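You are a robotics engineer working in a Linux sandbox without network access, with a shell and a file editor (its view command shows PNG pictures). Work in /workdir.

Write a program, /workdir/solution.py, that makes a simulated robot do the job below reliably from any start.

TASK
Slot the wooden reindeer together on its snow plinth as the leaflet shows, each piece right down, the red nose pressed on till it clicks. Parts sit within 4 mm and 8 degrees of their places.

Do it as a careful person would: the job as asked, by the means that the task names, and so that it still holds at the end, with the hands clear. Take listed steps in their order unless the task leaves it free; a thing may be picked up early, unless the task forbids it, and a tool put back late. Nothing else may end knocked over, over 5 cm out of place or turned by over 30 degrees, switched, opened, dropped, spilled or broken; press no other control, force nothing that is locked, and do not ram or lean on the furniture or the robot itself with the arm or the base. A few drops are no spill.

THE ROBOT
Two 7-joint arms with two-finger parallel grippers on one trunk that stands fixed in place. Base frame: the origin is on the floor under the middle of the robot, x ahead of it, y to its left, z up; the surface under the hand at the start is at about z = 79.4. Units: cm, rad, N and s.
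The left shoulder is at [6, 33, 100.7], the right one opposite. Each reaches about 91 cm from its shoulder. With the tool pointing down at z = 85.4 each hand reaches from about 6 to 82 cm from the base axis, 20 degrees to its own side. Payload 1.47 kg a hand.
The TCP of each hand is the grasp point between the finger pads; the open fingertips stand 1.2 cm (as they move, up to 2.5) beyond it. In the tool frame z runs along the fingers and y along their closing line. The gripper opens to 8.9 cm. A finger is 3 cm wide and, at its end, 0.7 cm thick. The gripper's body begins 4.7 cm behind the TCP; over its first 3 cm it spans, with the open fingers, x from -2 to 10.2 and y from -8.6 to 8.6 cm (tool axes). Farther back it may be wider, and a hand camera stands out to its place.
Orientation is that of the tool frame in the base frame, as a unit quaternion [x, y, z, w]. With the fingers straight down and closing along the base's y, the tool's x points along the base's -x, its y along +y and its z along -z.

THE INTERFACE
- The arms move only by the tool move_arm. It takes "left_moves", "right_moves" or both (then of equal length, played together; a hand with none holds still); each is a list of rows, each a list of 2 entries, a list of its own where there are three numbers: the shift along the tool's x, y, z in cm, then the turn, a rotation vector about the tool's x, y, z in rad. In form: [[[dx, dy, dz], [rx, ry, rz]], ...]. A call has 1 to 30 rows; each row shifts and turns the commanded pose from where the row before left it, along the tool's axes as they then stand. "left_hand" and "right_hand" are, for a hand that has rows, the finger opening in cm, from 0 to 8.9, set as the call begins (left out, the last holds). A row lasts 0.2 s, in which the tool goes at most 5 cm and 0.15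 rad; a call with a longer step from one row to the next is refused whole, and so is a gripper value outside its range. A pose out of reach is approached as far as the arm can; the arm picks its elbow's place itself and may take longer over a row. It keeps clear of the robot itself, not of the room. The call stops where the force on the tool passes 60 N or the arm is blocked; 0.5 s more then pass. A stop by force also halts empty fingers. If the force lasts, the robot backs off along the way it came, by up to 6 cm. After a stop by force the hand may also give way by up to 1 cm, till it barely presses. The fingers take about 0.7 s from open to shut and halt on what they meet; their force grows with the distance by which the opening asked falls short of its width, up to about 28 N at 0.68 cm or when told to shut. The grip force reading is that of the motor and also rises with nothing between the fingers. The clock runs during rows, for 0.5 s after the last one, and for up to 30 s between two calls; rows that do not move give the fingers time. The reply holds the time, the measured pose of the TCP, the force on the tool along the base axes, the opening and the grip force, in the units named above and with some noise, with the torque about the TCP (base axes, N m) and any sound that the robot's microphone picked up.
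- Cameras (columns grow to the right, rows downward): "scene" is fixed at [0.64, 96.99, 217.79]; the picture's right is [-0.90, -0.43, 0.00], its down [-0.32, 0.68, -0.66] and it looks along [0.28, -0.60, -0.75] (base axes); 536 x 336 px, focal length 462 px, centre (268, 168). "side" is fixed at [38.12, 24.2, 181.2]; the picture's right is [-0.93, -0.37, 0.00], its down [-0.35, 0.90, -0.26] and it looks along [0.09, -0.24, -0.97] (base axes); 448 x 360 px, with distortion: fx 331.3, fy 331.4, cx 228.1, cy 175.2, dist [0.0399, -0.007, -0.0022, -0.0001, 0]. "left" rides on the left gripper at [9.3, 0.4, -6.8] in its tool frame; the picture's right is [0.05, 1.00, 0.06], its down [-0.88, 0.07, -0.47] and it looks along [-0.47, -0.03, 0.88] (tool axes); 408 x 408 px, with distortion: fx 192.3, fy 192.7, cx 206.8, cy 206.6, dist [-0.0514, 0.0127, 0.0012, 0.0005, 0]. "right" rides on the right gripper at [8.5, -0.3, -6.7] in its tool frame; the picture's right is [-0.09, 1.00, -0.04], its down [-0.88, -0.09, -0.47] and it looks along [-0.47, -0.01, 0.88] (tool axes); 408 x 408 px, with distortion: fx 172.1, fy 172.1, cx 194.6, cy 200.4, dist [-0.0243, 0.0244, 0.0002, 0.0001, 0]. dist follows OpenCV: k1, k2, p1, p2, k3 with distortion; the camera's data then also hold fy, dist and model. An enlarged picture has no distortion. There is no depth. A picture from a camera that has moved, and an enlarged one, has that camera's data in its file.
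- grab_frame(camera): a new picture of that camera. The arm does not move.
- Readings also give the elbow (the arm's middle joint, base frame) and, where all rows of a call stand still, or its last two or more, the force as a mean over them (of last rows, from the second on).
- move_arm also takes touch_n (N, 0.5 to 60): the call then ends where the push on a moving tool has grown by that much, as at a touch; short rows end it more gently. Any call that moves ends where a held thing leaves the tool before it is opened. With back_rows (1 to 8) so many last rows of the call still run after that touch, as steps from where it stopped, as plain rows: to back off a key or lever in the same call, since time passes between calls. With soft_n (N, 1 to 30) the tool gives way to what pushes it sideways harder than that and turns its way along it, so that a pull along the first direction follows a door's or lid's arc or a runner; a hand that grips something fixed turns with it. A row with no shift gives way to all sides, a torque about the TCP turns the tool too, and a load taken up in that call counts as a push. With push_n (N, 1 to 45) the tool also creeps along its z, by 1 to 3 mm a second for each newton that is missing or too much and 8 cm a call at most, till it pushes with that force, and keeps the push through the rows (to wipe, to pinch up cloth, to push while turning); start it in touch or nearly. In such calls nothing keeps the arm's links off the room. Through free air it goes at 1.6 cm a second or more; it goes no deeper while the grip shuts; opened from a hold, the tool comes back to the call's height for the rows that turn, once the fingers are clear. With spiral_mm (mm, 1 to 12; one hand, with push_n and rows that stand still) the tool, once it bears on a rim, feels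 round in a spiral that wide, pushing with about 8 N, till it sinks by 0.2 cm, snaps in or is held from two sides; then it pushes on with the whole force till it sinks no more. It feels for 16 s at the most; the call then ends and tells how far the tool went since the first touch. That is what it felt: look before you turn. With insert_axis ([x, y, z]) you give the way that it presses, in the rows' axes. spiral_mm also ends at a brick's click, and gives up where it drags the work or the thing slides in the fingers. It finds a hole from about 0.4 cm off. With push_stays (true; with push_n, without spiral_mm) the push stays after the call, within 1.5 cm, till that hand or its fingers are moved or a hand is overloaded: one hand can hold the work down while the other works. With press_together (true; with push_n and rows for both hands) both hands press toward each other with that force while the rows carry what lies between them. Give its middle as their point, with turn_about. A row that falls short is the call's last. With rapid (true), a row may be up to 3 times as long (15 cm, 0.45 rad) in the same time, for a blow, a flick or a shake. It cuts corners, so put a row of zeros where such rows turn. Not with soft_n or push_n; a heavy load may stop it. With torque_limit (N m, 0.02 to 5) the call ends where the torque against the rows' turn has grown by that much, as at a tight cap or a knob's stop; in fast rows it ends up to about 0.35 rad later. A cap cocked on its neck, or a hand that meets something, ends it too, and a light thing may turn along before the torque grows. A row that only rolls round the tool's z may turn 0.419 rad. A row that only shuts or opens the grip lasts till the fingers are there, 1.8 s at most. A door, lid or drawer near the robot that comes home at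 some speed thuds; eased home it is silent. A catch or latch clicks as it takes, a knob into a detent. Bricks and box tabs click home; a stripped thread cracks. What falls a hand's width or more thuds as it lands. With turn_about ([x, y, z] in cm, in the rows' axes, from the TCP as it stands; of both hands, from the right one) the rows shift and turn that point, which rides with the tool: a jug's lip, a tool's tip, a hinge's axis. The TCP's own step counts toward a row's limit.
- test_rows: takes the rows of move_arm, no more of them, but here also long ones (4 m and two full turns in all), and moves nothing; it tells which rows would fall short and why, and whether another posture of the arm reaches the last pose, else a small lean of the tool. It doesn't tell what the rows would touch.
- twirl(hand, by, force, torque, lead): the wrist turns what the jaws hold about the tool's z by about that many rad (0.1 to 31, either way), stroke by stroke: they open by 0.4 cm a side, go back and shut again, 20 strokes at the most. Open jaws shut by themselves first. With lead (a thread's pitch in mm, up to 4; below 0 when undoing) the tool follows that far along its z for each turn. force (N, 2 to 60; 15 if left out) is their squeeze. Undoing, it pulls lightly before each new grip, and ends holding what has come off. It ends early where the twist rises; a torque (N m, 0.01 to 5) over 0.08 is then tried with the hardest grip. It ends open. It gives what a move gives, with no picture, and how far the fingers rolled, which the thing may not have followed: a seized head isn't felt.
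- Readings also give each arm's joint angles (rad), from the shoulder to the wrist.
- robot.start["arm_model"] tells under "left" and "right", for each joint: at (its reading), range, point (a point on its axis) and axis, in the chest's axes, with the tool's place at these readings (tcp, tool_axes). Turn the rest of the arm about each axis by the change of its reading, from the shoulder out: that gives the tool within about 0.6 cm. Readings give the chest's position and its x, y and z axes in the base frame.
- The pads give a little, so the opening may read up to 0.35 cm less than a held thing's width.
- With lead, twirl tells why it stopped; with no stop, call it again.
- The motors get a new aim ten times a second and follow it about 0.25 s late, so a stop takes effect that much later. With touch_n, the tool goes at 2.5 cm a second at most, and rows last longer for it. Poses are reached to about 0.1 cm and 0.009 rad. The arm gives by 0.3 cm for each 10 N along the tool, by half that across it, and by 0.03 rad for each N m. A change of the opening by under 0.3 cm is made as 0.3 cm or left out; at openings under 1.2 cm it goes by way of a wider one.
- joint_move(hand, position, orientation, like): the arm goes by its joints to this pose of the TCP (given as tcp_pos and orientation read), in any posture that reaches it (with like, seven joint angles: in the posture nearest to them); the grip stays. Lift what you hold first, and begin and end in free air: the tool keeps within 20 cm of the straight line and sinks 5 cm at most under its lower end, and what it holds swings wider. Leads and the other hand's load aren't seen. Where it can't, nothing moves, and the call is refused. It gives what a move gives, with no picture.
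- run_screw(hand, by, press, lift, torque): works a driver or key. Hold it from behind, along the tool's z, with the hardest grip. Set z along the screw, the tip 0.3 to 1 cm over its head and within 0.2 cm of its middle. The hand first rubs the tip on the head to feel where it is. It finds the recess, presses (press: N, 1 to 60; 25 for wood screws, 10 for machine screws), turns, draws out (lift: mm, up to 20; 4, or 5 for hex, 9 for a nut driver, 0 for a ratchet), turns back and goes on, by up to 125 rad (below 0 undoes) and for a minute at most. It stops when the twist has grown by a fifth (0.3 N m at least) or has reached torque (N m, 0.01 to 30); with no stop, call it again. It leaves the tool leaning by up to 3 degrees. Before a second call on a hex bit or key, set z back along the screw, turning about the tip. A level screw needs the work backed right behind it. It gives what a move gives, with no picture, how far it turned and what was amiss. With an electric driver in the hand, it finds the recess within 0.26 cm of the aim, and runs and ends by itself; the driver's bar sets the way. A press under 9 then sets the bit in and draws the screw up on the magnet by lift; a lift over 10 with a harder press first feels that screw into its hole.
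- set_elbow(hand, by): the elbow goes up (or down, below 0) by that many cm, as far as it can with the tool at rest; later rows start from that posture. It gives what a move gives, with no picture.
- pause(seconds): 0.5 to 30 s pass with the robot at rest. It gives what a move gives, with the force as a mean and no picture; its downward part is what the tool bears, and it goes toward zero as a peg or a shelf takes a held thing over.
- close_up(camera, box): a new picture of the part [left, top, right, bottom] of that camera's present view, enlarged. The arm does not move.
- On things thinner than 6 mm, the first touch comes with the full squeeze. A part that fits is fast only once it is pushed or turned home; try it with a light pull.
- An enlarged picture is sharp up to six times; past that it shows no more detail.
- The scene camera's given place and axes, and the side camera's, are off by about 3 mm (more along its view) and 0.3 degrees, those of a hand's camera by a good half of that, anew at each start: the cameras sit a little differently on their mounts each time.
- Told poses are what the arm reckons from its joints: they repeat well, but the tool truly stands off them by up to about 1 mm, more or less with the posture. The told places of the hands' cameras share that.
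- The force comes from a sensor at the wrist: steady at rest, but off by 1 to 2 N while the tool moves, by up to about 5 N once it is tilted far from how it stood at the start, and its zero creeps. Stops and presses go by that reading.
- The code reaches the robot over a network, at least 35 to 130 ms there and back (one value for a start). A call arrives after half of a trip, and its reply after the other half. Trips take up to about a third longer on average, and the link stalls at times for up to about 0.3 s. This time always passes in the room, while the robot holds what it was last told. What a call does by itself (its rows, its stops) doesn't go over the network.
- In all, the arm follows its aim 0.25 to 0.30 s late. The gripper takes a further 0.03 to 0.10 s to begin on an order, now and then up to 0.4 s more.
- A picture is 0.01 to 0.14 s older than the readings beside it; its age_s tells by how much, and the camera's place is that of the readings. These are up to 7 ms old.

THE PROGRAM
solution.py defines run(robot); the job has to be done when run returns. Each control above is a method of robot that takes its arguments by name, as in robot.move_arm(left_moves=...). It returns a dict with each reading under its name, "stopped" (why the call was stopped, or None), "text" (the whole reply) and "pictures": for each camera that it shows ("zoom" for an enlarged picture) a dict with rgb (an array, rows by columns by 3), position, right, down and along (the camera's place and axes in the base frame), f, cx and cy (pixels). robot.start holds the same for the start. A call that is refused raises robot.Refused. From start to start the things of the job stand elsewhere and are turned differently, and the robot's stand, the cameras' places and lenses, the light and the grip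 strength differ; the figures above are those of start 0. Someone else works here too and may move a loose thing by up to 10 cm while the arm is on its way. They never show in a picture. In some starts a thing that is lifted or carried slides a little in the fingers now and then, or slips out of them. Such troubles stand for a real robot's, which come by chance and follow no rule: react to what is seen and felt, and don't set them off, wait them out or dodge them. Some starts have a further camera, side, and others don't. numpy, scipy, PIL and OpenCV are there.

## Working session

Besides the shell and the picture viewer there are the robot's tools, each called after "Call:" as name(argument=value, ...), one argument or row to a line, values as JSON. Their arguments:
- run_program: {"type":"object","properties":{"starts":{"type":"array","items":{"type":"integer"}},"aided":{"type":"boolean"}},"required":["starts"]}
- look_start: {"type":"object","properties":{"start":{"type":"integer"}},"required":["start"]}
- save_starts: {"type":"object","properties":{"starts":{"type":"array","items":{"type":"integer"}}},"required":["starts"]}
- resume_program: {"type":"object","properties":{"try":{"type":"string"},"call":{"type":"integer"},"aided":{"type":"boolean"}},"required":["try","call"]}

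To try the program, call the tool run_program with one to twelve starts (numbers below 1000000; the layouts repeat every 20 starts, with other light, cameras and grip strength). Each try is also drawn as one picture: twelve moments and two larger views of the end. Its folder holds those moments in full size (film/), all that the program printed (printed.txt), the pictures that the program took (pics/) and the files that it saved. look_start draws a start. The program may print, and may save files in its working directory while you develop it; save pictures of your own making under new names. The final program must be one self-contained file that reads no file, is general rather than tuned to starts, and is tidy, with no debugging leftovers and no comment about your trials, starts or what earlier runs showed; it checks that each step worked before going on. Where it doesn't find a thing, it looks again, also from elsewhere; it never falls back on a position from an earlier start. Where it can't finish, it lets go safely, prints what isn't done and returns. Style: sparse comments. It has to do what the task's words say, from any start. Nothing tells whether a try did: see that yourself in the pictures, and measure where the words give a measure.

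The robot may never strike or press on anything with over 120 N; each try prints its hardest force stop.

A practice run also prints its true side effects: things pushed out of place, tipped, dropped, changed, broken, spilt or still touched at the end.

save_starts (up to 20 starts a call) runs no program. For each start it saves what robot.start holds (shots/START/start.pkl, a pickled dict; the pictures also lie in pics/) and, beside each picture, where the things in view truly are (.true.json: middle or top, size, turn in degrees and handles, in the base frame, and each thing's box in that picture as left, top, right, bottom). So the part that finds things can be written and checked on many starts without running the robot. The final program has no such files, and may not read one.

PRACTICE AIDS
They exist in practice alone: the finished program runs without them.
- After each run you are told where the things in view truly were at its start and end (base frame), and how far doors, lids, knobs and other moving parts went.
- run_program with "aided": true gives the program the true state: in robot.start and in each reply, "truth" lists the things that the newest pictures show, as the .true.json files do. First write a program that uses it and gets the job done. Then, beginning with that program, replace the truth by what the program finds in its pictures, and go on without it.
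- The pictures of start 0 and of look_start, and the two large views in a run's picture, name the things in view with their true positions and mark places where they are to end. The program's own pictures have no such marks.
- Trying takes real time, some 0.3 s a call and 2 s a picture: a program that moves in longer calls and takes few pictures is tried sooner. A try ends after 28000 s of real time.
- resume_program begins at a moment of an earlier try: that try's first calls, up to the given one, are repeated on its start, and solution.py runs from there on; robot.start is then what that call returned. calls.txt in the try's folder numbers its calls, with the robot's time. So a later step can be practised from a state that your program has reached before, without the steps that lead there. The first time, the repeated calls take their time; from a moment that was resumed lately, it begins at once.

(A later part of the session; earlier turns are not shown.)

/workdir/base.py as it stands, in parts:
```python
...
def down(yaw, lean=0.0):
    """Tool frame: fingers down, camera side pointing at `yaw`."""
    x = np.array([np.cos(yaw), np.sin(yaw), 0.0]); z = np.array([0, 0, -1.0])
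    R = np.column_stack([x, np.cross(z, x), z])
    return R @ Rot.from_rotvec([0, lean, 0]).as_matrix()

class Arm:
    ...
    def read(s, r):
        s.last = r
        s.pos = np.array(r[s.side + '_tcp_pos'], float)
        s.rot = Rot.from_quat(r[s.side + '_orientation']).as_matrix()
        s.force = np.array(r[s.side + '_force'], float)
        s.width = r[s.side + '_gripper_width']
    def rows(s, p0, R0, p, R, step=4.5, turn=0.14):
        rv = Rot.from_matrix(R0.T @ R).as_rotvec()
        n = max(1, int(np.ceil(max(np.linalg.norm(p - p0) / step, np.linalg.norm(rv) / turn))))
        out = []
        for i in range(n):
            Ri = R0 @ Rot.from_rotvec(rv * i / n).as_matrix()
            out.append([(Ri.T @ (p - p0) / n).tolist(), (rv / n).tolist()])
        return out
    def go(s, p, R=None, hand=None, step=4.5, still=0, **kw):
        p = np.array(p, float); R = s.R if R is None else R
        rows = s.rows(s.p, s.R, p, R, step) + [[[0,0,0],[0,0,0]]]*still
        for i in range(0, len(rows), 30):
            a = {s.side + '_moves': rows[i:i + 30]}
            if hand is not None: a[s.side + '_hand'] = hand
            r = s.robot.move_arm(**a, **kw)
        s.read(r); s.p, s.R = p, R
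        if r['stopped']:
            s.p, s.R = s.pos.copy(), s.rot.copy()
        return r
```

Call:
run_program(
  starts=[0],
  aided=true,
)

```text
start 0: the program ran to its end; ended at 3 s after 7 calls; force stops 0; side effects: none; picture: runs/002_start0/film.png
truly, at the start (base frame, cm): pair of legs middle [70.1, 26.9, 86.0], turned 29.0 degrees; pair of legs middle [68.8, 15.9, 86.0], turned 82.0 degrees; reindeer rib middle [58.4, 29.7, 83.1], turned -115.0 degrees; reindeer rib middle [58.9, 17.3, 83.1], turned 82.0 degrees; red saddle middle [49.9, 24.9, 83.4], turned 82.0 degrees; white tail middle [44.3, -18.8, 83.0], turned 92.0 degrees; pair of ears middle [40.6, -33.3, 82.0], turned 82.0 degrees; pair of antlers middle [51.4, -28.4, 85.0], turned 81.0 degrees; reindeer body middle [62.2, -30.3, 86.0], turned -98.0 degrees; red nose middle [43.0, -12.9, 81.1], turned -136.0 degrees; reindeer board middle [55.4, -3.5, 80.5], turned -98.0 degrees; snow plinth middle [60.3, -3.1, 81.1], turned -98.0 degrees
truly, at the end (base frame, cm): pair of legs middle [70.1, 26.9, 86.0], turned 29.0 degrees; pair of legs middle [68.8, 15.9, 86.0], turned 82.0 degrees; reindeer rib middle [58.4, 29.7, 83.1], turned -115.0 degrees; reindeer rib middle [58.9, 17.3, 83.1], turned 82.0 degrees; red saddle middle [49.9, 24.9, 83.4], turned 82.0 degrees; white tail middle [44.3, -18.8, 83.0], turned 92.0 degrees; pair of ears middle [40.6, -33.3, 82.0], turned 82.0 degrees; pair of antlers middle [51.4, -28.4, 85.0], turned 81.0 degrees; reindeer body middle [62.2, -30.3, 86.0], turned -98.0 degrees; red nose middle [43.0, -12.9, 81.1], turned -136.0 degrees; snow plinth middle [60.3, -3.1, 81.1], turned -98.0 degrees; reindeer board middle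 [55.4, -3.5, 80.5], turned -98.0 degrees; reindeer leaflet middle [85.2, 4.5, 93.4], turned -101.0 degrees
27, 2.11, -0.56, 1.529, -2.276]
left_elbow: [11.11, 49.9, 124.69]
right_tcp_pos: [58.08, -8.02, 104.05]
right_orientation: [0.0, 0.969, -0.002, 0.246]
right_force: [0.0, 0.1, 0.6]
right_wrist_torque: [0.0, 0.03, -0.01]
right_gripper_width: 8.88
right_grip_force: 0.0
right_joint angles: [0.916, 0.033, -0.407, 1.958, -0.339, 0.744, -2.426]
right_elbow: [11.2, -29.67, 129.79]
right joints allow a turn about the tool's z of: [5.411, -0.524]
chest position: [-0.01, -0.01, 100.71]
chest axes: [[1.0, 0.0, 0.0], [0.0, 1.0, 0.0], [0.0, 0.0, 1.0]] dict_keys([]) dict_keys(['stopped', 'text', 'time', 'left_tcp_pos', 'left_orientation', 'left_force', 'left_wrist_torque', 'left_gripper_width', 'left_grip_force', 'left_joint angles', 'left_elbow', 'right_tcp_pos', 'right_orientation', 'right_force', 'right_wrist_torque', 'right_gripper_width', 'right_grip_force', 'right_joint angles', 'right_elbow', "right joints allow a turn about the tool's z of", 'chest position', 'chest axes', 'truth', 'pictures'])
taken
1.45 times; it has an f, cx and cy of its own
{'position': array([ 47.4 ,  -8.39, 105.74]), 'right': array([0.0594, 0.9957, 0.0711]), 'down': array([ 0.5447, -0.0921,  0.8336]), 'along': array([ 0.8366, -0.0108, -0.5478]), 'f': 249.5, 'cx': 196.2, 'cy': 204.5, 'age_s': 0.032, 'rgb': (408, 408, 3)}
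3.12 times; it has an f, cx and cy of its own
{'position': array([ 47.39,  -8.39, 105.72]), 'right': array([0.0593, 0.9957, 0.0712]), 'down': array([ 0.5447, -0.0921,  0.8336]), 'along': array([ 0.8366, -0.0107, -0.5478]), 'f': 536.8, 'cx': 359.7, 'cy': 315.1, 'age_s': 0.038, 'rgb': (408, 408, 3)}
3.12 times; it has an f, cx and cy of its own
{'position': array([ 47.38,  -8.39, 105.71]), 'right': array([0.0592, 0.9957, 0.0714]), 'down': array([ 0.5444, -0.0922,  0.8338]), 'along': array([ 0.8368, -0.0105, -0.5475]), 'f': 536.8, 'cx': 14.4, 'cy': 315.1, 'age_s': 0.044, 'rgb': (408, 408, 3)}
3.12 times; it has an f, cx and cy of its own
{'position': array([ 47.38,  -8.38, 105.71]), 'right': array([0.0591, 0.9957, 0.0716]), 'down': array([ 0.5443, -0.0923,  0.8339]), 'along': array([ 0.8369, -0.0103, -0.5474]), 'f': 537.1, 'cx': 359.7, 'cy': 32.5, 'age_s': 0.027, 'rgb': (408, 408, 3)}
3.12 times; it has an f, cx and cy of its own
{'position': array([ 47.38,  -8.38, 105.71]), 'right': array([0.0591, 0.9957, 0.0717]), 'down': array([ 0.5443, -0.0923,  0.8339]), 'along': array([ 0.8369, -0.0103, -0.5474]), 'f': 537.1, 'cx': 14.2, 'cy': 32.5, 'age_s': 0.033, 'rgb': (408, 408, 3)}
```

```bash
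cd /workdir; ls runs/002_start0 runs/002_start0/*/; cat runs/002_start0/calls.txt; head -c 1500 runs/002_start0/printed.txt; cat > mont.py <<'E'
import sys
from PIL import Image, ImageDraw
# mont.py out cols scale rot files...
out,cols,sc,rot=sys.argv[1],int(sys.argv[2]),float(sys.argv[3]),int(sys.argv[4])
ims=[]
for f in sys.argv[5:]:
    i=Image.open(f).convert('RGB')
    if rot: i=i.rotate(rot)
    i=i.resize((int(i.size[0]*sc),int(i.size[1]*sc)),Image.LANCZOS)
    ImageDraw.Draw(i).text((3,3),f.split('/')[-1][:-4],fill=(255,0,255))
    ims.append(i)
W=max(i.size[0] for i in ims);H=max(i.size[1] for i in ims)
m=Image.new('RGB',(W*cols,H*((len(ims)+cols-1)//cols)))
for n,i in enumerate(ims): m.paste(i,(n%cols*W,n//cols*H))
m.save(out)
E
python3 mont.py v/a.png 3 1.25 180 runs/002_start0/pics/00[1-9]*.png
```

```text
runs/002_start0:
calls.txt
film
film.png
pics
printed.txt
solution.py

runs/002_start0/film/:
00_0s.png
01_0s.png
02_0s.png
03_0s.png
04_0s.png
05_0s.png
06_3s.png
07_3s.png
08_3s.png
09_3s.png
10_3s.png
11_3s.png

runs/002_start0/pics/:
000_left.json
000_left.png
000_right.json
000_right.png
000_scene.json
000_scene.png
000_side.json
000_side.png
002_right.json
002_right.png
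003_zoom.json
003_zoom.png
004_zoom.json
004_zoom.png
005_zoom.json
005_zoom.png
006_zoom.json
006_zoom.png
007_zoom.json
007_zoom.png
1 1.8 s move_arm
2 1.9 s grab_frame
3 2.1 s close_up
4 2.2 s close_up
5 2.4 s close_up
6 2.5 s close_up
7 2.7 s close_up
[{'name': 'pair of legs', 'centre': [70.1, 26.9, 86.0], 'size': [6.7, 0.6, 11.6], 'yaw': 29.0, 'tilt': 0, 'foot_top_z': [80.2, 91.8]}, {'name': 'pair of legs', 'centre': [68.8, 15.9, 86.0], 'size': [6.7, 0.6, 11.6], 'yaw': 82.0, 'tilt': 0, 'foot_top_z': [80.2, 91.8]}, {'name': 'reindeer rib', 'centre': [58.4, 29.7, 83.1], 'size': [5.0, 0.6, 5.7], 'yaw': -115.0, 'tilt': 0, 'foot_top_z': [80.2, 85.9]}, {'name': 'reindeer rib', 'centre': [58.9, 17.3, 83.1], 'size': [5.0, 0.6, 5.7], 'yaw': 82.0, 'tilt': 0, 'foot_top_z': [80.2, 85.9]}, {'name': 'red saddle', 'centre': [49.9, 24.9, 83.4], 'size': [5.9, 0.6, 6.3], 'yaw': 82.0, 'tilt': 0, 'foot_top_z': [80.2, 86.5]}, {'name': 'white tail', 'centre': [44.3, -18.8, 83.0], 'size': [2.9, 0.6, 5.5], 'yaw': 92.0, 'tilt': 0, 'foot_top_z': [80.2, 85.7]}, {'name': 'pair of ears', 'centre': [40.6, -33.3, 82.0], 'size': [8.4, 0.6, 3.5], 'yaw': 82.0, 'tilt': 0, 'foot_top_z': [80.2, 83.7]}, {'name': 'pair of antlers', 'centre': [51.4, -28.4, 85.0], 'size': [12.7, 0.6, 9.5], 'yaw': 81.0, 'tilt': 0, 'foot_top_z': [80.3, 89.7]}, {'name': 'reindeer body', 'centre': [62.2, -30.3, 86.0], 'size': [24.2, 0.6, 11.5], 'yaw': -98.0, 'tilt': 0, 'foot_top_z': [80.3, 91.7]}, {'name': 'red nose', 'centre': [43.0, -12.9, 81.1], 'size': [2.1, 2.1, 1.8], 'yaw': -136.0, 'tilt': 0, 'foot_top_z': [80.3, 82.0]}, {'name': 'reindeer board', 'centre': [55.4, -3.5, 80.5], 'size': [80.0, 30.5, 2.3], 'yaw': -98.0, 'tilt': 0, 'foot_top_z': [79.4, 81.6]}, {'name': 'snow plint
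```

View /workdir/v/a.png

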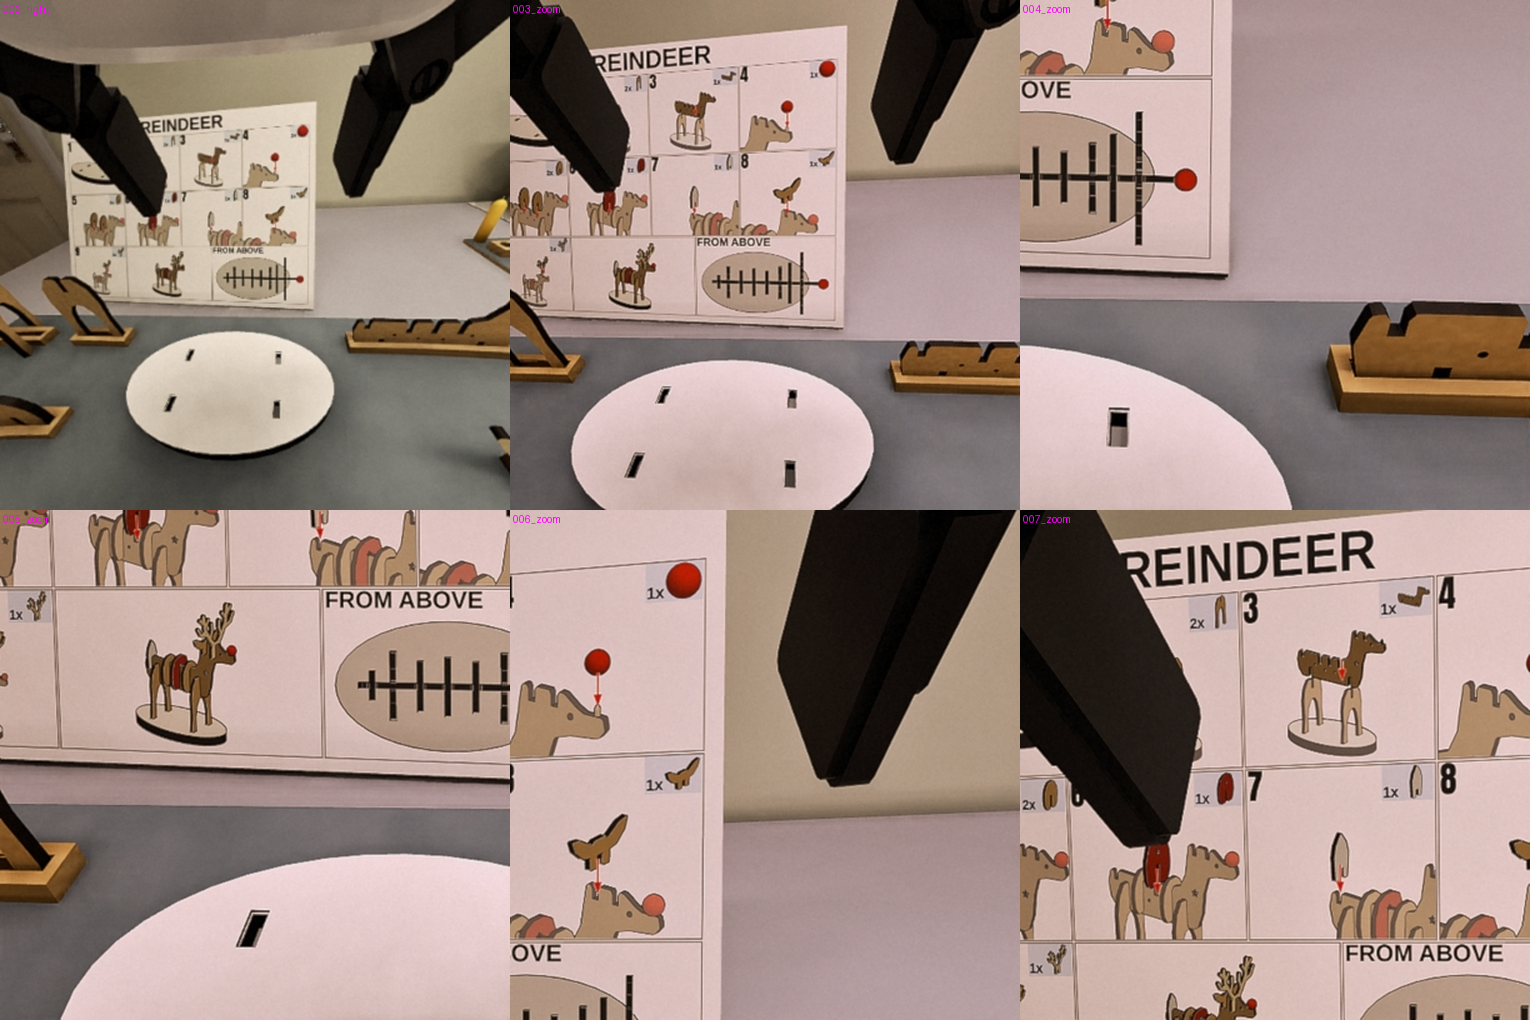

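View /workdir/runs/002_start0/film.png

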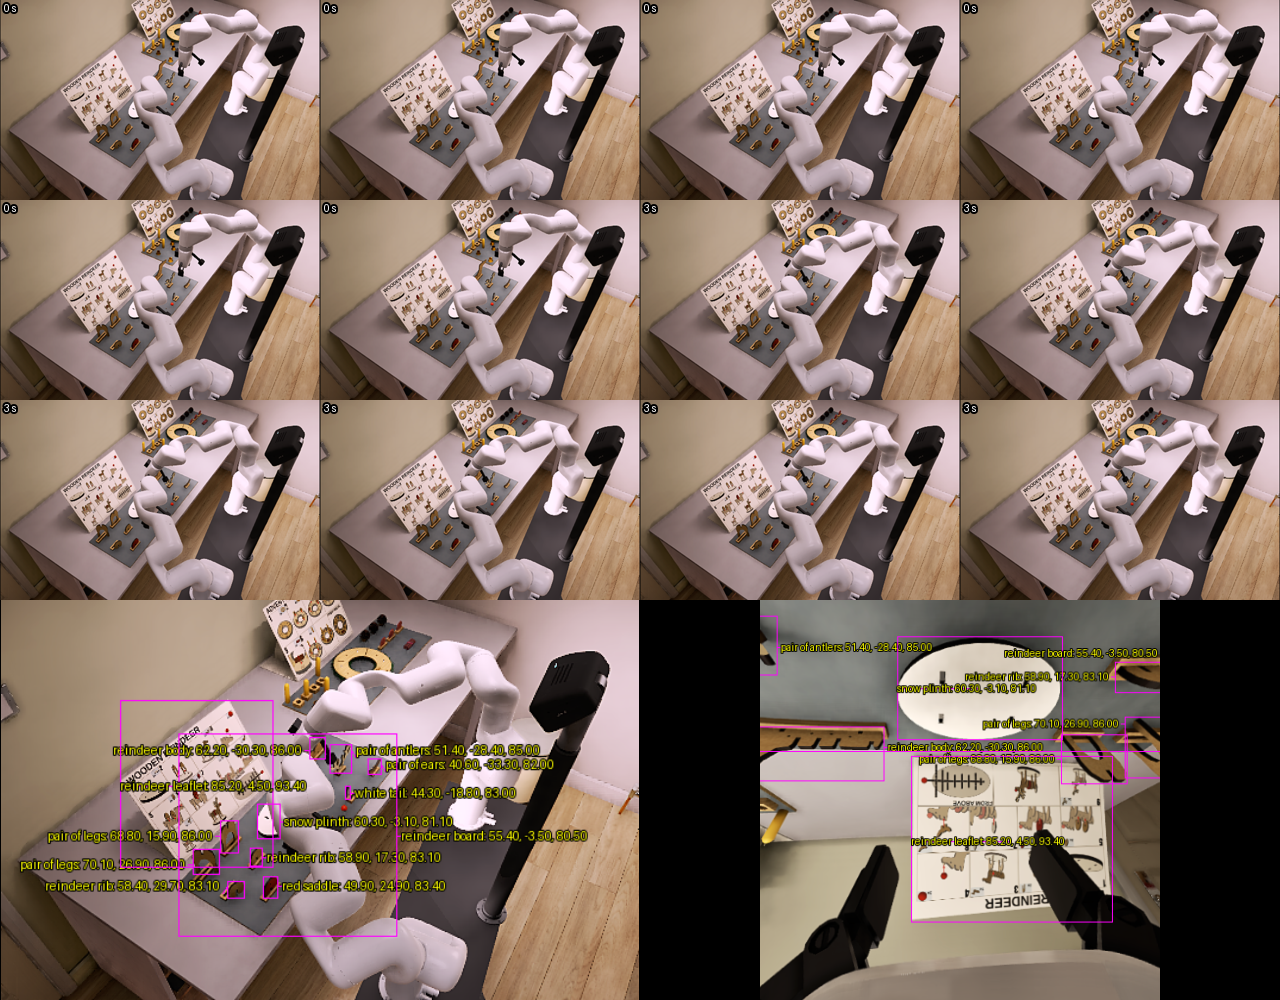

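```bash
cd /workdir; cat >> base.py <<'E'
def project(c, P):
    d = np.array(P) - c['position']
    z = d @ c['along']
    return np.array([c['cx'] + c['f'] * (d @ c['right']) / z, c['cy'] + c['f'] * (d @ c['down']) / z]), z
def truth(r):
    T = {}
    for t in r['truth']:
        T.setdefault(t['name'], []).append(t)
    return T
class Ex:
    def __init__(s, robot):
        s.robot = robot; s.L, s.R = Arm(robot, 'left'), Arm(robot, 'right'); s.log = []
        for a in (s.L, s.R):
            c = robot.start['pictures'][a.side]
            a.cp = a.rot.T @ (c['position'] - a.pos)
            a.cR = a.rot.T @ np.column_stack([c['right'], c['down'], c['along']]); a.c = c
    def zoom(s, a, P, rad, tag):
        c = dict(a.c); c['position'] = a.pos + a.rot @ a.cp
        c['right'], c['down'], c['along'] = (a.rot @ a.cR).T
        uv, z = project(c, P); h = min(200, max(rad * c['f'] / z, 34))
        uv = np.clip(uv, h, 408 - h)
        r = s.robot.close_up(camera=a.side, box=[float(v) for v in (uv[0]-h, uv[1]-h, uv[0]+h, uv[1]+h)])
        z = dict(r['pictures']['zoom']); z.update(tag=tag, side=a.side, tp=a.pos, tR=a.rot, P=np.array(P))
        s.log.append(z)
    def view(s, a, P, az, el, dist, lean=0.0, yaw=None):
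        cam = np.array(P) + dist * np.array([np.cos(az) * np.cos(el), np.sin(az) * np.cos(el), np.sin(el)])
        R = down(az if yaw is None else yaw, lean)
        p = cam - R @ a.cp
        top = max(a.p[2], p[2], s.z0 + 16)
        a.go([a.p[0], a.p[1], top]); a.go([p[0], p[1], top], R)
        r = a.go(p, R, still=3)
        print(p.round(1), a.pos, r['stopped'], r[a.side + '_joint angles'])
    def save(s):
        pickle.dump(s.log, open('log.pkl', 'wb'))
E
cat base.py > solution.py; cat >> solution.py <<'E'
def run(robot):
    T = truth(robot.start); e = Ex(robot); L, R = e.L, e.R
    e.z0 = T['snow plinth'][0]['foot_top_z'][0]
    for name, a in (('pair of legs', L), ('reindeer rib', L), ('red saddle', L), ('white tail', R), ('pair of ears', R), ('pair of antlers', R), ('reindeer body', R), ('red nose', R)):
        for t in T[name]:
            az = np.radians(t['yaw'] + 90)
            if np.cos(az) > 0: az += np.pi
            if 'nose' in name: az = np.pi
            rad = max(t['size']) * 0.62
            el = np.radians(42 if 'body' not in name and 'legs' not in name and 'rib' not in name else 48)
            e.view(a, t['centre'], az, el, 22, -0.35)
            e.zoom(a, t['centre'], rad, name)
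            if 'body' in name:
                u = np.array([np.cos(np.radians(t['yaw'])), np.sin(np.radians(t['yaw'])), 0])
                for d, h in ((-8, -2), (0, -2), (8, 3)): e.zoom(a, t['centre'] + u * d + [0, 0, h], 5, name)
    P = np.array(T['snow plinth'][0]['centre'])
    e.view(R, P, np.pi, 1.3, 22)
    e.zoom(R, P, 13, 'plinth'); e.zoom(R, P + [0.6, 4.5, 0.9], 4, 'plinth'); e.zoom(R, P + [-0.6, -4.5, 0.9], 4, 'plinth')
    R.go([62, 2, 108], down(np.pi - 0.15, -0.65), still=3)
    for p in ([87, 14, 99], [85, -6, 99], [81, 14, 88], [79, -6, 88]):
        e.zoom(R, p, 12, 'leaflet')
    e.save()
E
```

```text
(no output)
```

Call:
run_program(
  starts=[0],
  aided=true,
)

```text
start 0: the program ran to its end; ended at 52 s after 54 calls; force stops 0; side effects: none; picture: runs/003_start0/film.png
truly, at the start (base frame, cm): pair of legs middle [70.1, 26.9, 86.0], turned 29.0 degrees; pair of legs middle [68.8, 15.9, 86.0], turned 82.0 degrees; reindeer rib middle [58.4, 29.7, 83.1], turned -115.0 degrees; reindeer rib middle [58.9, 17.3, 83.1], turned 82.0 degrees; red saddle middle [49.9, 24.9, 83.4], turned 82.0 degrees; white tail middle [44.3, -18.8, 83.0], turned 92.0 degrees; pair of ears middle [40.6, -33.3, 82.0], turned 82.0 degrees; pair of antlers middle [51.4, -28.4, 85.0], turned 81.0 degrees; reindeer body middle [62.2, -30.3, 86.0], turned -98.0 degrees; red nose middle [43.0, -12.9, 81.1], turned -136.0 degrees; reindeer board middle [55.4, -3.5, 80.5], turned -98.0 degrees; snow plinth middle [60.3, -3.1, 81.1], turned -98.0 degrees
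truly, at the end (base frame, cm): pair of legs middle [70.1, 26.9, 86.0], turned 29.0 degrees; pair of legs middle [68.8, 15.9, 86.0], turned 82.0 degrees; reindeer rib middle [58.4, 29.7, 83.1], turned -115.0 degrees; reindeer rib middle [58.9, 17.3, 83.1], turned 82.0 degrees; red saddle middle [49.9, 24.9, 83.4], turned 82.0 degrees; white tail middle [44.3, -18.8, 83.0], turned 92.0 degrees; pair of ears middle [40.6, -33.3, 82.0], turned 82.0 degrees; pair of antlers middle [51.4, -28.4, 85.0], turned 81.0 degrees; reindeer body middle [62.2, -30.3, 86.0], turned -98.0 degrees; red nose middle [43.0, -12.9, 81.1], turned -136.0 degrees; snow plinth middle [60.3, -3.1, 81.1], turned -98.0 degrees; reindeer board middle [55.4, -3.5, 80.5], turned -98.0 degrees; reindeer leaflet middle [85.2, 4.5, 93.4], turned -101.0 degrees
[67.8 29.9 99.1] [59.97 27.53 99.17] None [2.239, -1.693, -0.93, 1.792, -1.539, 1.96, -3.049]
[65.  15.9 99.1] [61.29 13.3  98.51] None [2.623, -1.475, -1.101, 1.662, -1.716, 2.0, -1.929]
[54.8 30.8 96.2] [47.07 24.75 97.42] None [2.094, -1.73, -0.911, 2.309, -1.485, 2.063, -2.112]
[55.1 17.3 96.2] [51.18 11.94 96.4 ] None [2.499, -1.51, -1.086, 2.019, -1.58, 2.016, -1.669]
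[44.5 25.1 94.9] [38.73 16.31 96.49] None [2.307, -1.59, -0.925, 2.412, -1.353, 2.1, -1.447]
[ 38.2 -18.6  94.4] [ 38.18 -18.69  94.43] None [0.86, -0.649, -0.367, 2.74, -0.564, 0.775, -2.29]
[ 34.6 -32.1  93.4] [ 34.59 -32.06  93.45] None [0.585, -1.068, -0.504, 2.936, -0.709, 0.976, -2.41]
[ 45.4 -27.1  96.4] [ 45.44 -27.08  96.46] None [0.801, -0.539, -0.569, 2.573, -0.607, 0.789, -2.344]
[ 57.8 -29.3  99. ] [ 57.82 -29.36  99.1 ] None [0.96, -0.113, -0.843, 2.168, -0.262, 0.721, -2.73]
[ 36.9 -12.5  92.5] [ 36.89 -12.6   92.5 ] None [0.986, -0.489, -0.312, 2.691, -0.572, 0.721, -2.056]
[62.9 -2.7 95.7] [62.97 -2.76 95.7 ] None [0.773, 0.688, -0.464, 1.159, 0.297, 1.36, -2.796]
```

```bash
cd /workdir; ls runs/003_start0 runs/003_start0/pics | grep -v json | tr '\n' ' '; F=$(ls runs/003_start0/pics/*zoom.png); python3 mont.py v/a.png 4 1.0 180 $(echo "$F" | sed -n 6,17p); python3 mont.py v/b.png 2 1.5 180 $(echo "$F" | sed -n 18,21p)
```

```text
runs/003_start0: calls.txt film film.png log.pkl pics printed.txt solution.py  runs/003_start0/pics: 000_left.png 000_right.png 000_scene.png 000_side.png 005_zoom.png 009_zoom.png 014_zoom.png 019_zoom.png 024_zoom.png 028_zoom.png 033_zoom.png 038_zoom.png 043_zoom.png 044_zoom.png 045_zoom.png 046_zoom.png 050_zoom.png 055_zoom.png 056_zoom.png 057_zoom.png 060_zoom.png 061_zoom.png 062_zoom.png 063_zoom.png 
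```

View /workdir/v/a.png

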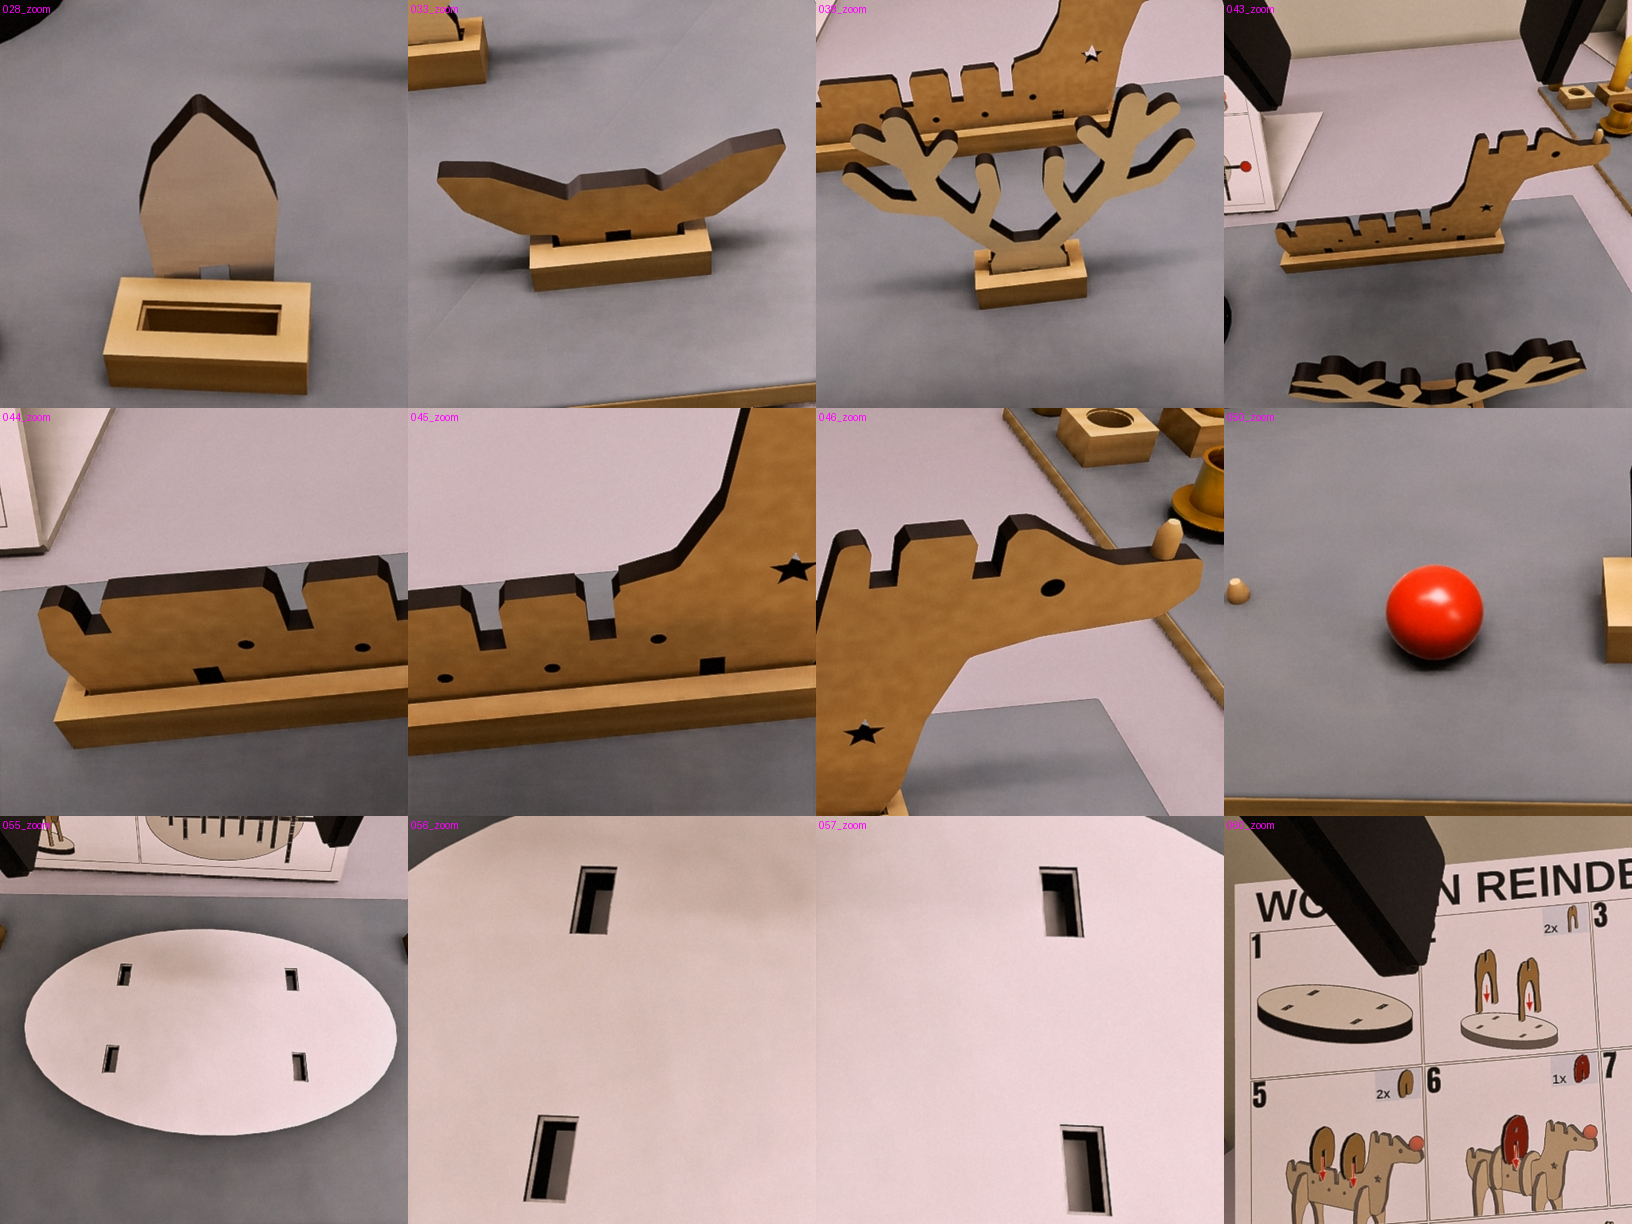

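View /workdir/v/b.png

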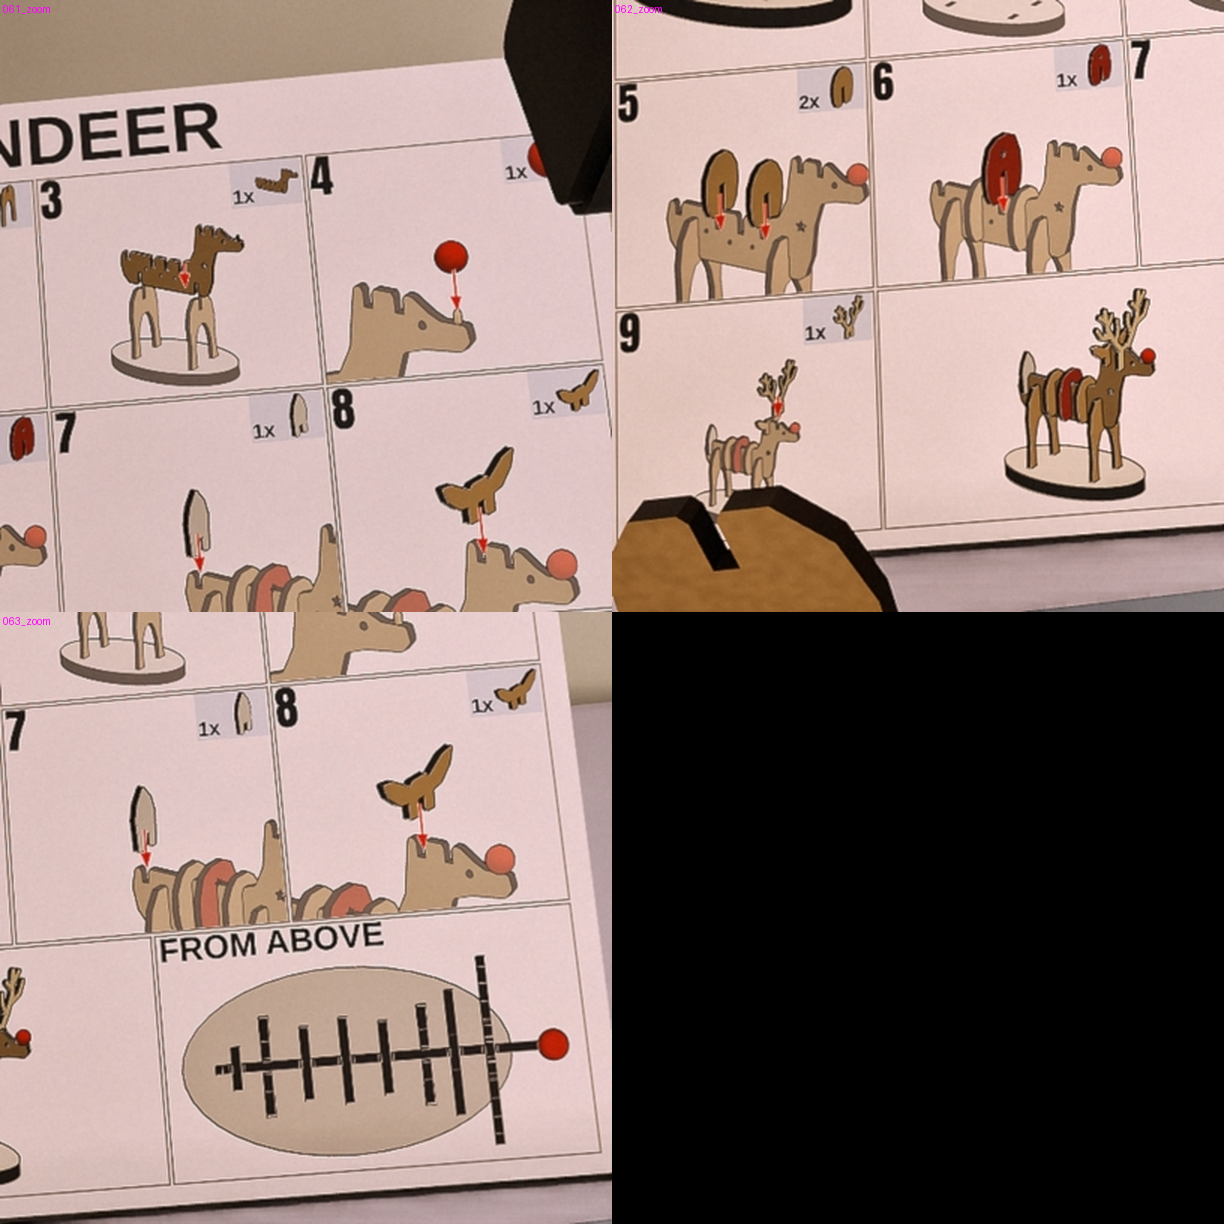

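```bash
cd /workdir; python3 - <<'E'
s=open('base.py').read()
s=s.replace("rows = s.rows(s.p, s.R, p, R, step)","rows = s.rows(s.pos, s.rot, p, R, step)")
s+='''
def aim(z, xhint):
    z = np.array(z, float); z /= np.linalg.norm(z)
    x = np.array(xhint, float); x -= z * (x @ z); x /= np.linalg.norm(x)
    return np.column_stack([x, np.cross(z, x), z])
def grip(a, w, n=3):
    r = a.robot.move_arm(**{a.side + '_moves': [[[0,0,0],[0,0,0]]]*n, a.side + '_hand': w}); a.read(r); return r
def test(a, p, R):
    r = a.robot.test_rows(**{a.side + '_moves': [[(a.rot.T @ (np.array(p) - a.pos)).tolist(), Rot.from_matrix(a.rot.T @ R).as_rotvec().tolist()]]})
    return r
'''
open('base.py','w').write(s)
E
cat base.py > solution.py; cat >> solution.py <<'E'
def run(robot):
    T = truth(robot.start); e = Ex(robot); L, R = e.L, e.R
    z0 = e.z0 = T['snow plinth'][0]['foot_top_z'][0]
    for p, Rr in (([50, 20, 100], down(np.pi/2)), ([80, 30, 90], down(np.pi)), ([50, 20, 100], down(np.pi+1.5))):
        r = test(L, p, Rr); print({k: v for k, v in r.items() if k != 'truth'})
    for name, a in (('pair of legs', L), ('red saddle', L), ('reindeer rib', L), ('reindeer body', R), ('pair of antlers', R), ('white tail', R), ('pair of ears', R), ('red nose', R)):
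        t = T[name][-1]; o = R if a is L else L; sg = 1 if a is L else -1
        o.go([42, -sg * 22, z0 + 30], aim([0, sg, -0.3], [-1, 0, 0]), hand=0.6)
        yaw = np.radians(t['yaw']) % np.pi
        c = np.array(t['centre']); top = t['foot_top_z'][1]; u = np.array([np.cos(yaw), np.sin(yaw), 0])
        tip = c.copy(); tip[2] = top - 1.0; w = 2.5
        if 'body' in name: tip = c - u * 4.3; tip[2] = top - 1.2
        if 'antlers' in name: tip[2] = z0 + 5.3
        if 'ears' in name: tip = c + u * 3.8; tip[2] = z0 + 2.2
        if 'legs' in name: tip = c + u * 2.5; tip[2] = top - 2.0
        if 'nose' in name: yaw = np.pi; tip[2] = z0 + 0.5; w = 3.5
        g = tip + [0, 0, 2.5]
        a.go([g[0], g[1], z0 + 19], down(yaw), hand=w); a.go(g + [0, 0, 3]); r = a.go(g, step=1)
        r = grip(a, 0); print(name, a.width, a.force, r[a.side + '_grip_force'], a.pos - g)
        a.go(g + [0, 0, 2], step=0.5, still=3); print(a.force); a.go([g[0], g[1], z0 + 30])
        off = down(yaw).T @ (c - g)
        Rs = down(np.pi)
        P = np.array([34.0, sg * 2, z0 + 30]); a.go(P - Rs @ off, Rs, still=2)
        o.go([42, -sg * 14, z0 + 30], aim([0, sg, 0], [-1, 0, 0]), still=4); print(o.pos, o.last[o.side + '_joint angles'], o.last['stopped'])
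        e.zoom(o, P, max(t['size']) * 0.58, name)
        if 'body' in name:
            for d, h in ((-8, -3), (0, -2), (8, 3), (3, -2)): e.zoom(o, P + [d, 0, h], 5, name)
        if 'legs' in name or 'antlers' in name:
            for h in (-3, 3): e.zoom(o, P + [0, 0, h], 4, name)
        e.zoom(a, P, max(t['size']) * 0.58, name + ' own')
        if 'rib' in name or 'tail' in name: e.zoom(o, a.pos + [0, 0, 7], 14, 'gripper')
        if 'nose' in name:
            a.go([34, -2, z0 + 32], aim([0, 1, -0.6], [-1, 0, 0]), still=3); e.zoom(o, a.pos + a.rot[:, 2] * 2, 2, name)
        o.go([42, -sg * 22, z0 + 30], aim([0, sg, -0.3], [-1, 0, 0]))
        a.go([g[0], g[1], z0 + 30], down(yaw)); a.go(g + [0, 0, 2.5]); a.go(g + [0, 0, 2]); r = a.go(g - [0, 0, 0.1], step=0.3, touch_n=6); print(r['stopped'], a.pos - g, a.force)
        grip(a, w); a.go([g[0], g[1], z0 + 22])
        if 'rib' in name or 'tail' in name:
            a.go([34, sg * 6, z0 + 25], down(np.pi / 2)); 
            o.go([42, -sg * 20, z0 + 30], aim([0, sg, 0], [-1, 0, 0]), still=2)
            for w in (2.5, 0) if a is L else (4.5, 8.9):
                grip(a, w, 5); e.zoom(o, a.pos + [0, 0, 7], 12, 'gripper %.1f' % w); e.zoom(o, a.pos, 4 if a is L else 7, 'gripper %.1f' % w)
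            o.go([42, -sg * 22, z0 + 30], aim([0, sg, -0.3], [-1, 0, 0]))
            a.go([40, sg * 20, z0 + 28], down(np.pi))
    e.save()
E
```

```text
(no output)
```

Call:
run_program(
  starts=[0],
  aided=true,
)

```text
start 0: the program ran to its end; ended at 277 s after 188 calls; force stops 0; side effects: deer tail was dropped, not set down; picture: runs/004_start0/film.png
truly, at the start (base frame, cm): pair of legs middle [70.1, 26.9, 86.0], turned 29.0 degrees; pair of legs middle [68.8, 15.9, 86.0], turned 82.0 degrees; reindeer rib middle [58.4, 29.7, 83.1], turned -115.0 degrees; reindeer rib middle [58.9, 17.3, 83.1], turned 82.0 degrees; red saddle middle [49.9, 24.9, 83.4], turned 82.0 degrees; white tail middle [44.3, -18.8, 83.0], turned 92.0 degrees; pair of ears middle [40.6, -33.3, 82.0], turned 82.0 degrees; pair of antlers middle [51.4, -28.4, 85.0], turned 81.0 degrees; reindeer body middle [62.2, -30.3, 86.0], turned -98.0 degrees; red nose middle [43.0, -12.9, 81.1], turned -136.0 degrees; reindeer board middle [55.4, -3.5, 80.5], turned -98.0 degrees; snow plinth middle [60.3, -3.1, 81.1], turned -98.0 degrees
truly, at the end (base frame, cm): pair of legs middle [70.2, 27.0, 86.0], turned 29.0 degrees; pair of legs middle [68.8, 15.9, 86.0], turned 82.0 degrees; reindeer rib middle [58.4, 29.7, 83.1], turned -115.0 degrees; reindeer rib middle [58.9, 17.3, 83.1], turned 82.0 degrees; red saddle middle [49.9, 24.9, 83.4], turned 82.0 degrees; white tail middle [38.9, -4.1, 80.2], turned 154.0 degrees; pair of ears middle [40.7, -33.3, 82.0], turned 82.0 degrees; pair of antlers middle [51.4, -28.4, 85.0], turned 81.0 degrees; reindeer body middle [62.3, -30.3, 86.0], turned -98.0 degrees; red nose middle [43.2, -12.9, 81.1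], turned -136.0 degrees; reindeer board middle [55.5, -3.5, 80.5], turned -98.0 degrees; snow plinth middle [60.3, -3.1, 81.1], turned -98.0 degrees
rad; no clear posture reaches the last pose from here; it does with the tool turned by [0.367, -0.367, 0.0] rad about the base axes)', 'left hand would fall short': 'row 1 (row 1: joint 1 at its end (1 is at the shoulder); short by 3.9 cm and 0.0 rad; no clear posture reaches the last pose from here; it does with the tool turned by [0.367, -0.367, 0.0] rad about the base axes)', 'pictures': {}}
{'stopped': None, 'text': 'every row is in reach', 'every row is in reach': '', 'pictures': {}}
pair of legs 0.0 [ 0.  -0.1 -0.1] 22.3 [-12.12793275   0.98432983   9.32      ]
[ 0.  -0.1 -0.1]
[ 41.99 -13.84 110.22] [1.538, -1.614, -1.319, 2.588, -0.059, 0.597, -2.84] None
None [-13.86793275  -3.95567017  14.11      ] [ 0.  -0.6  0.3]
red saddle 0.0 [ 0.2 -0.3  0.2] 22.4 [  5.28 -10.09  18.  ]
[ 0.1 -0.4  0. ]
[ 41.95 -13.99 110.16] [1.536, -1.621, -1.321, 2.585, -0.068, 0.609, -2.834] None
None [-3.69 -5.31 22.84] [ 0.2 -0.1  0.1]
reindeer rib 0.0 [ 0.1 -0.3  0. ] 22.1 [-12.67   2.31  23.33]
[ 0.1 -0.3  0. ]
[ 41.99 -13.96 110.14] [1.536, -1.616, -1.318, 2.585, -0.077, 0.609, -2.82] None
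None [-8.39  0.25  7.94] [ 0.2 -0.5  0.3]
reindeer body 0.64 [0.5 0.3 0.1] 27.5 [0.01844433 0.0381527  0.02      ]
[ 0.4  0.3 -0.9]
[ 41.92  14.01 110.18] [1.635, -1.991, -1.337, 2.55, -0.656, 0.744, -2.398] None
None [-0.01155567  0.0281527   0.02      ] [ 0.7 -0.4  1.3]
pair of antlers 0.64 [-1.5  0.4 -0.2] 27.9 [ 0.01 -0.06 -0.06]
[ 0.1  0.6 -0.2]
[ 41.96  14.04 110.22] [1.59, -1.838, -1.344, 2.571, -0.445, 0.66, -2.555] None
stopped in row 8 (right hand): the force on the tool changed by as much as was asked; the commanded pose now lies on the row's line, as far along as the tool got [0.02 0.01 0.59] [0.1 0.2 0.1]
white tail 0.64 [ 0.3  0.4 -0.2] 27.2 [ 0.04 -0.03 -0.01]
[ 0.1  0.3 -0.4]
[ 41.99  13.98 110.18] [1.592, -1.833, -1.344, 2.569, -0.433, 0.661, -2.56] None
None [ 0.06 -0.03 -0.08] [0.1 0.2 0. ]
pair of ears 0.64 [0.3 0.5 1.4] 27.9 [ 0.02114222 -0.00301866  0.05      ]
[ 0.3  0.4 -0.5]
[ 42.04  13.98 110.23] [1.578, -1.782, -1.342, 2.576, -0.36, 0.635, -2.611] None
stopped in row 8 (right hand): the force on the tool changed by as much as was asked; the commanded pose now lies on the row's line, as far along as the tool got [ 0.02114222 -0.02301866  0.03      ] [0.1 0.3 0.6]
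red nose 2.08 [ 0.4  0.  -0.1] 27.9 [ 0.01 -0.08  0.02]
[-0.1  0.4 -0.4]
[ 41.96  13.99 110.22] [1.578, -1.784, -1.342, 2.576, -0.354, 0.639, -2.62] None
None [ 0.09 -0.01  0.01] [-0.7 -0.1  2.9]
```

```bash
cd /workdir; head -c 2500 runs/004_start0/printed.txt; ls runs/004_start0/pics/*zoom.png | wc -l
```

```text
{'stopped': None, 'text': 'left hand would fall short: row 1 (row 1: joint 7 at its end (1 is at the shoulder); short by 2.2 cm and 0.349 rad; another posture of the arm reaches the last pose)', 'left hand would fall short': 'row 1 (row 1: joint 7 at its end (1 is at the shoulder); short by 2.2 cm and 0.349 rad; another posture of the arm reaches the last pose)', 'pictures': {}}
{'stopped': None, 'text': 'left hand would fall short: row 1 (row 1: joint 1 at its end (1 is at the shoulder); short by 3.9 cm and 0.0 rad; no clear posture reaches the last pose from here; it does with the tool turned by [0.367, -0.367, 0.0] rad about the base axes)', 'left hand would fall short': 'row 1 (row 1: joint 1 at its end (1 is at the shoulder); short by 3.9 cm and 0.0 rad; no clear posture reaches the last pose from here; it does with the tool turned by [0.367, -0.367, 0.0] rad about the base axes)', 'pictures': {}}
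{'stopped': None, 'text': 'every row is in reach', 'every row is in reach': '', 'pictures': {}}
pair of legs 0.0 [ 0.  -0.1 -0.1] 22.3 [-12.12793275   0.98432983   9.32      ]
[ 0.  -0.1 -0.1]
[ 41.99 -13.84 110.22] [1.538, -1.614, -1.319, 2.588, -0.059, 0.597, -2.84] None
None [-13.86793275  -3.95567017  14.11      ] [ 0.  -0.6  0.3]
red saddle 0.0 [ 0.2 -0.3  0.2] 22.4 [  5.28 -10.09  18.  ]
[ 0.1 -0.4  0. ]
[ 41.95 -13.99 110.16] [1.536, -1.621, -1.321, 2.585, -0.068, 0.609, -2.834] None
None [-3.69 -5.31 22.84] [ 0.2 -0.1  0.1]
reindeer rib 0.0 [ 0.1 -0.3  0. ] 22.1 [-12.67   2.31  23.33]
[ 0.1 -0.3  0. ]
[ 41.99 -13.96 110.14] [1.536, -1.616, -1.318, 2.585, -0.077, 0.609, -2.82] None
None [-8.39  0.25  7.94] [ 0.2 -0.5  0.3]
reindeer body 0.64 [0.5 0.3 0.1] 27.5 [0.01844433 0.0381527  0.02      ]
[ 0.4  0.3 -0.9]
[ 41.92  14.01 110.18] [1.635, -1.991, -1.337, 2.55, -0.656, 0.744, -2.398] None
None [-0.01155567  0.0281527   0.02      ] [ 0.7 -0.4  1.3]
pair of antlers 0.64 [-1.5  0.4 -0.2] 27.9 [ 0.01 -0.06 -0.06]
[ 0.1  0.6 -0.2]
[ 41.96  14.04 110.22] [1.59, -1.838, -1.344, 2.571, -0.445, 0.66, -2.555] None
stopped in row 8 (right hand): the force on the tool changed by as much as was asked; the commanded pose now lies on the row's line, as far along as the tool got [0.02 0.01 0.59] [0.1 0.2 0.1]
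white tail 0.64 [ 0.3  0.4 -0.2] 27.2 [ 0.04 -0.03 -0.01]
[ 0.1  0.3 -0.4]
[ 41.99  13.98 110.18] [1.592, -1.833, -1.344, 2.569, -0.433, 0.661, -2.56] None
None [ 0.06 -0.03 -0.08] [0.1 0.2 0. ]
pair of ears 0.64 [0.3 0.5 1.4] 27.9 [ 0.02114222 -0.00301866  0.35
```

```bash
cd /workdir; python3 -c "
import pickle
for i,z in enumerate(pickle.load(open('runs/004_start0/log.pkl','rb'))): print(i+1,z['tag'],z['side'],end='; ')
"; F=$(ls runs/004_start0/pics/*zoom.png); python3 mont.py v/a.png 5 0.8 0 $(echo "$F" | sed -n '14,15p;17p;19,20p;23,35p')
```

```text
1 pair of legs right; 2 pair of legs right; 3 pair of legs right; 4 pair of legs own left; 5 red saddle right; 6 red saddle own left; 7 reindeer rib right; 8 reindeer rib own left; 9 gripper right; 10 gripper 2.5 right; 11 gripper 2.5 right; 12 gripper 0.0 right; 13 gripper 0.0 right; 14 reindeer body left; 15 reindeer body left; 16 reindeer body left; 17 reindeer body left; 18 reindeer body left; 19 reindeer body own right; 20 pair of antlers left; 21 pair of antlers left; 22 pair of antlers left; 23 pair of antlers own right; 24 white tail left; 25 white tail own right; 26 gripper left; 27 gripper 4.5 left; 28 gripper 4.5 left; 29 gripper 8.9 left; 30 gripper 8.9 left; 31 pair of ears left; 32 pair of ears own right; 33 red nose left; 34 red nose own right; 35 red nose left; 
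```

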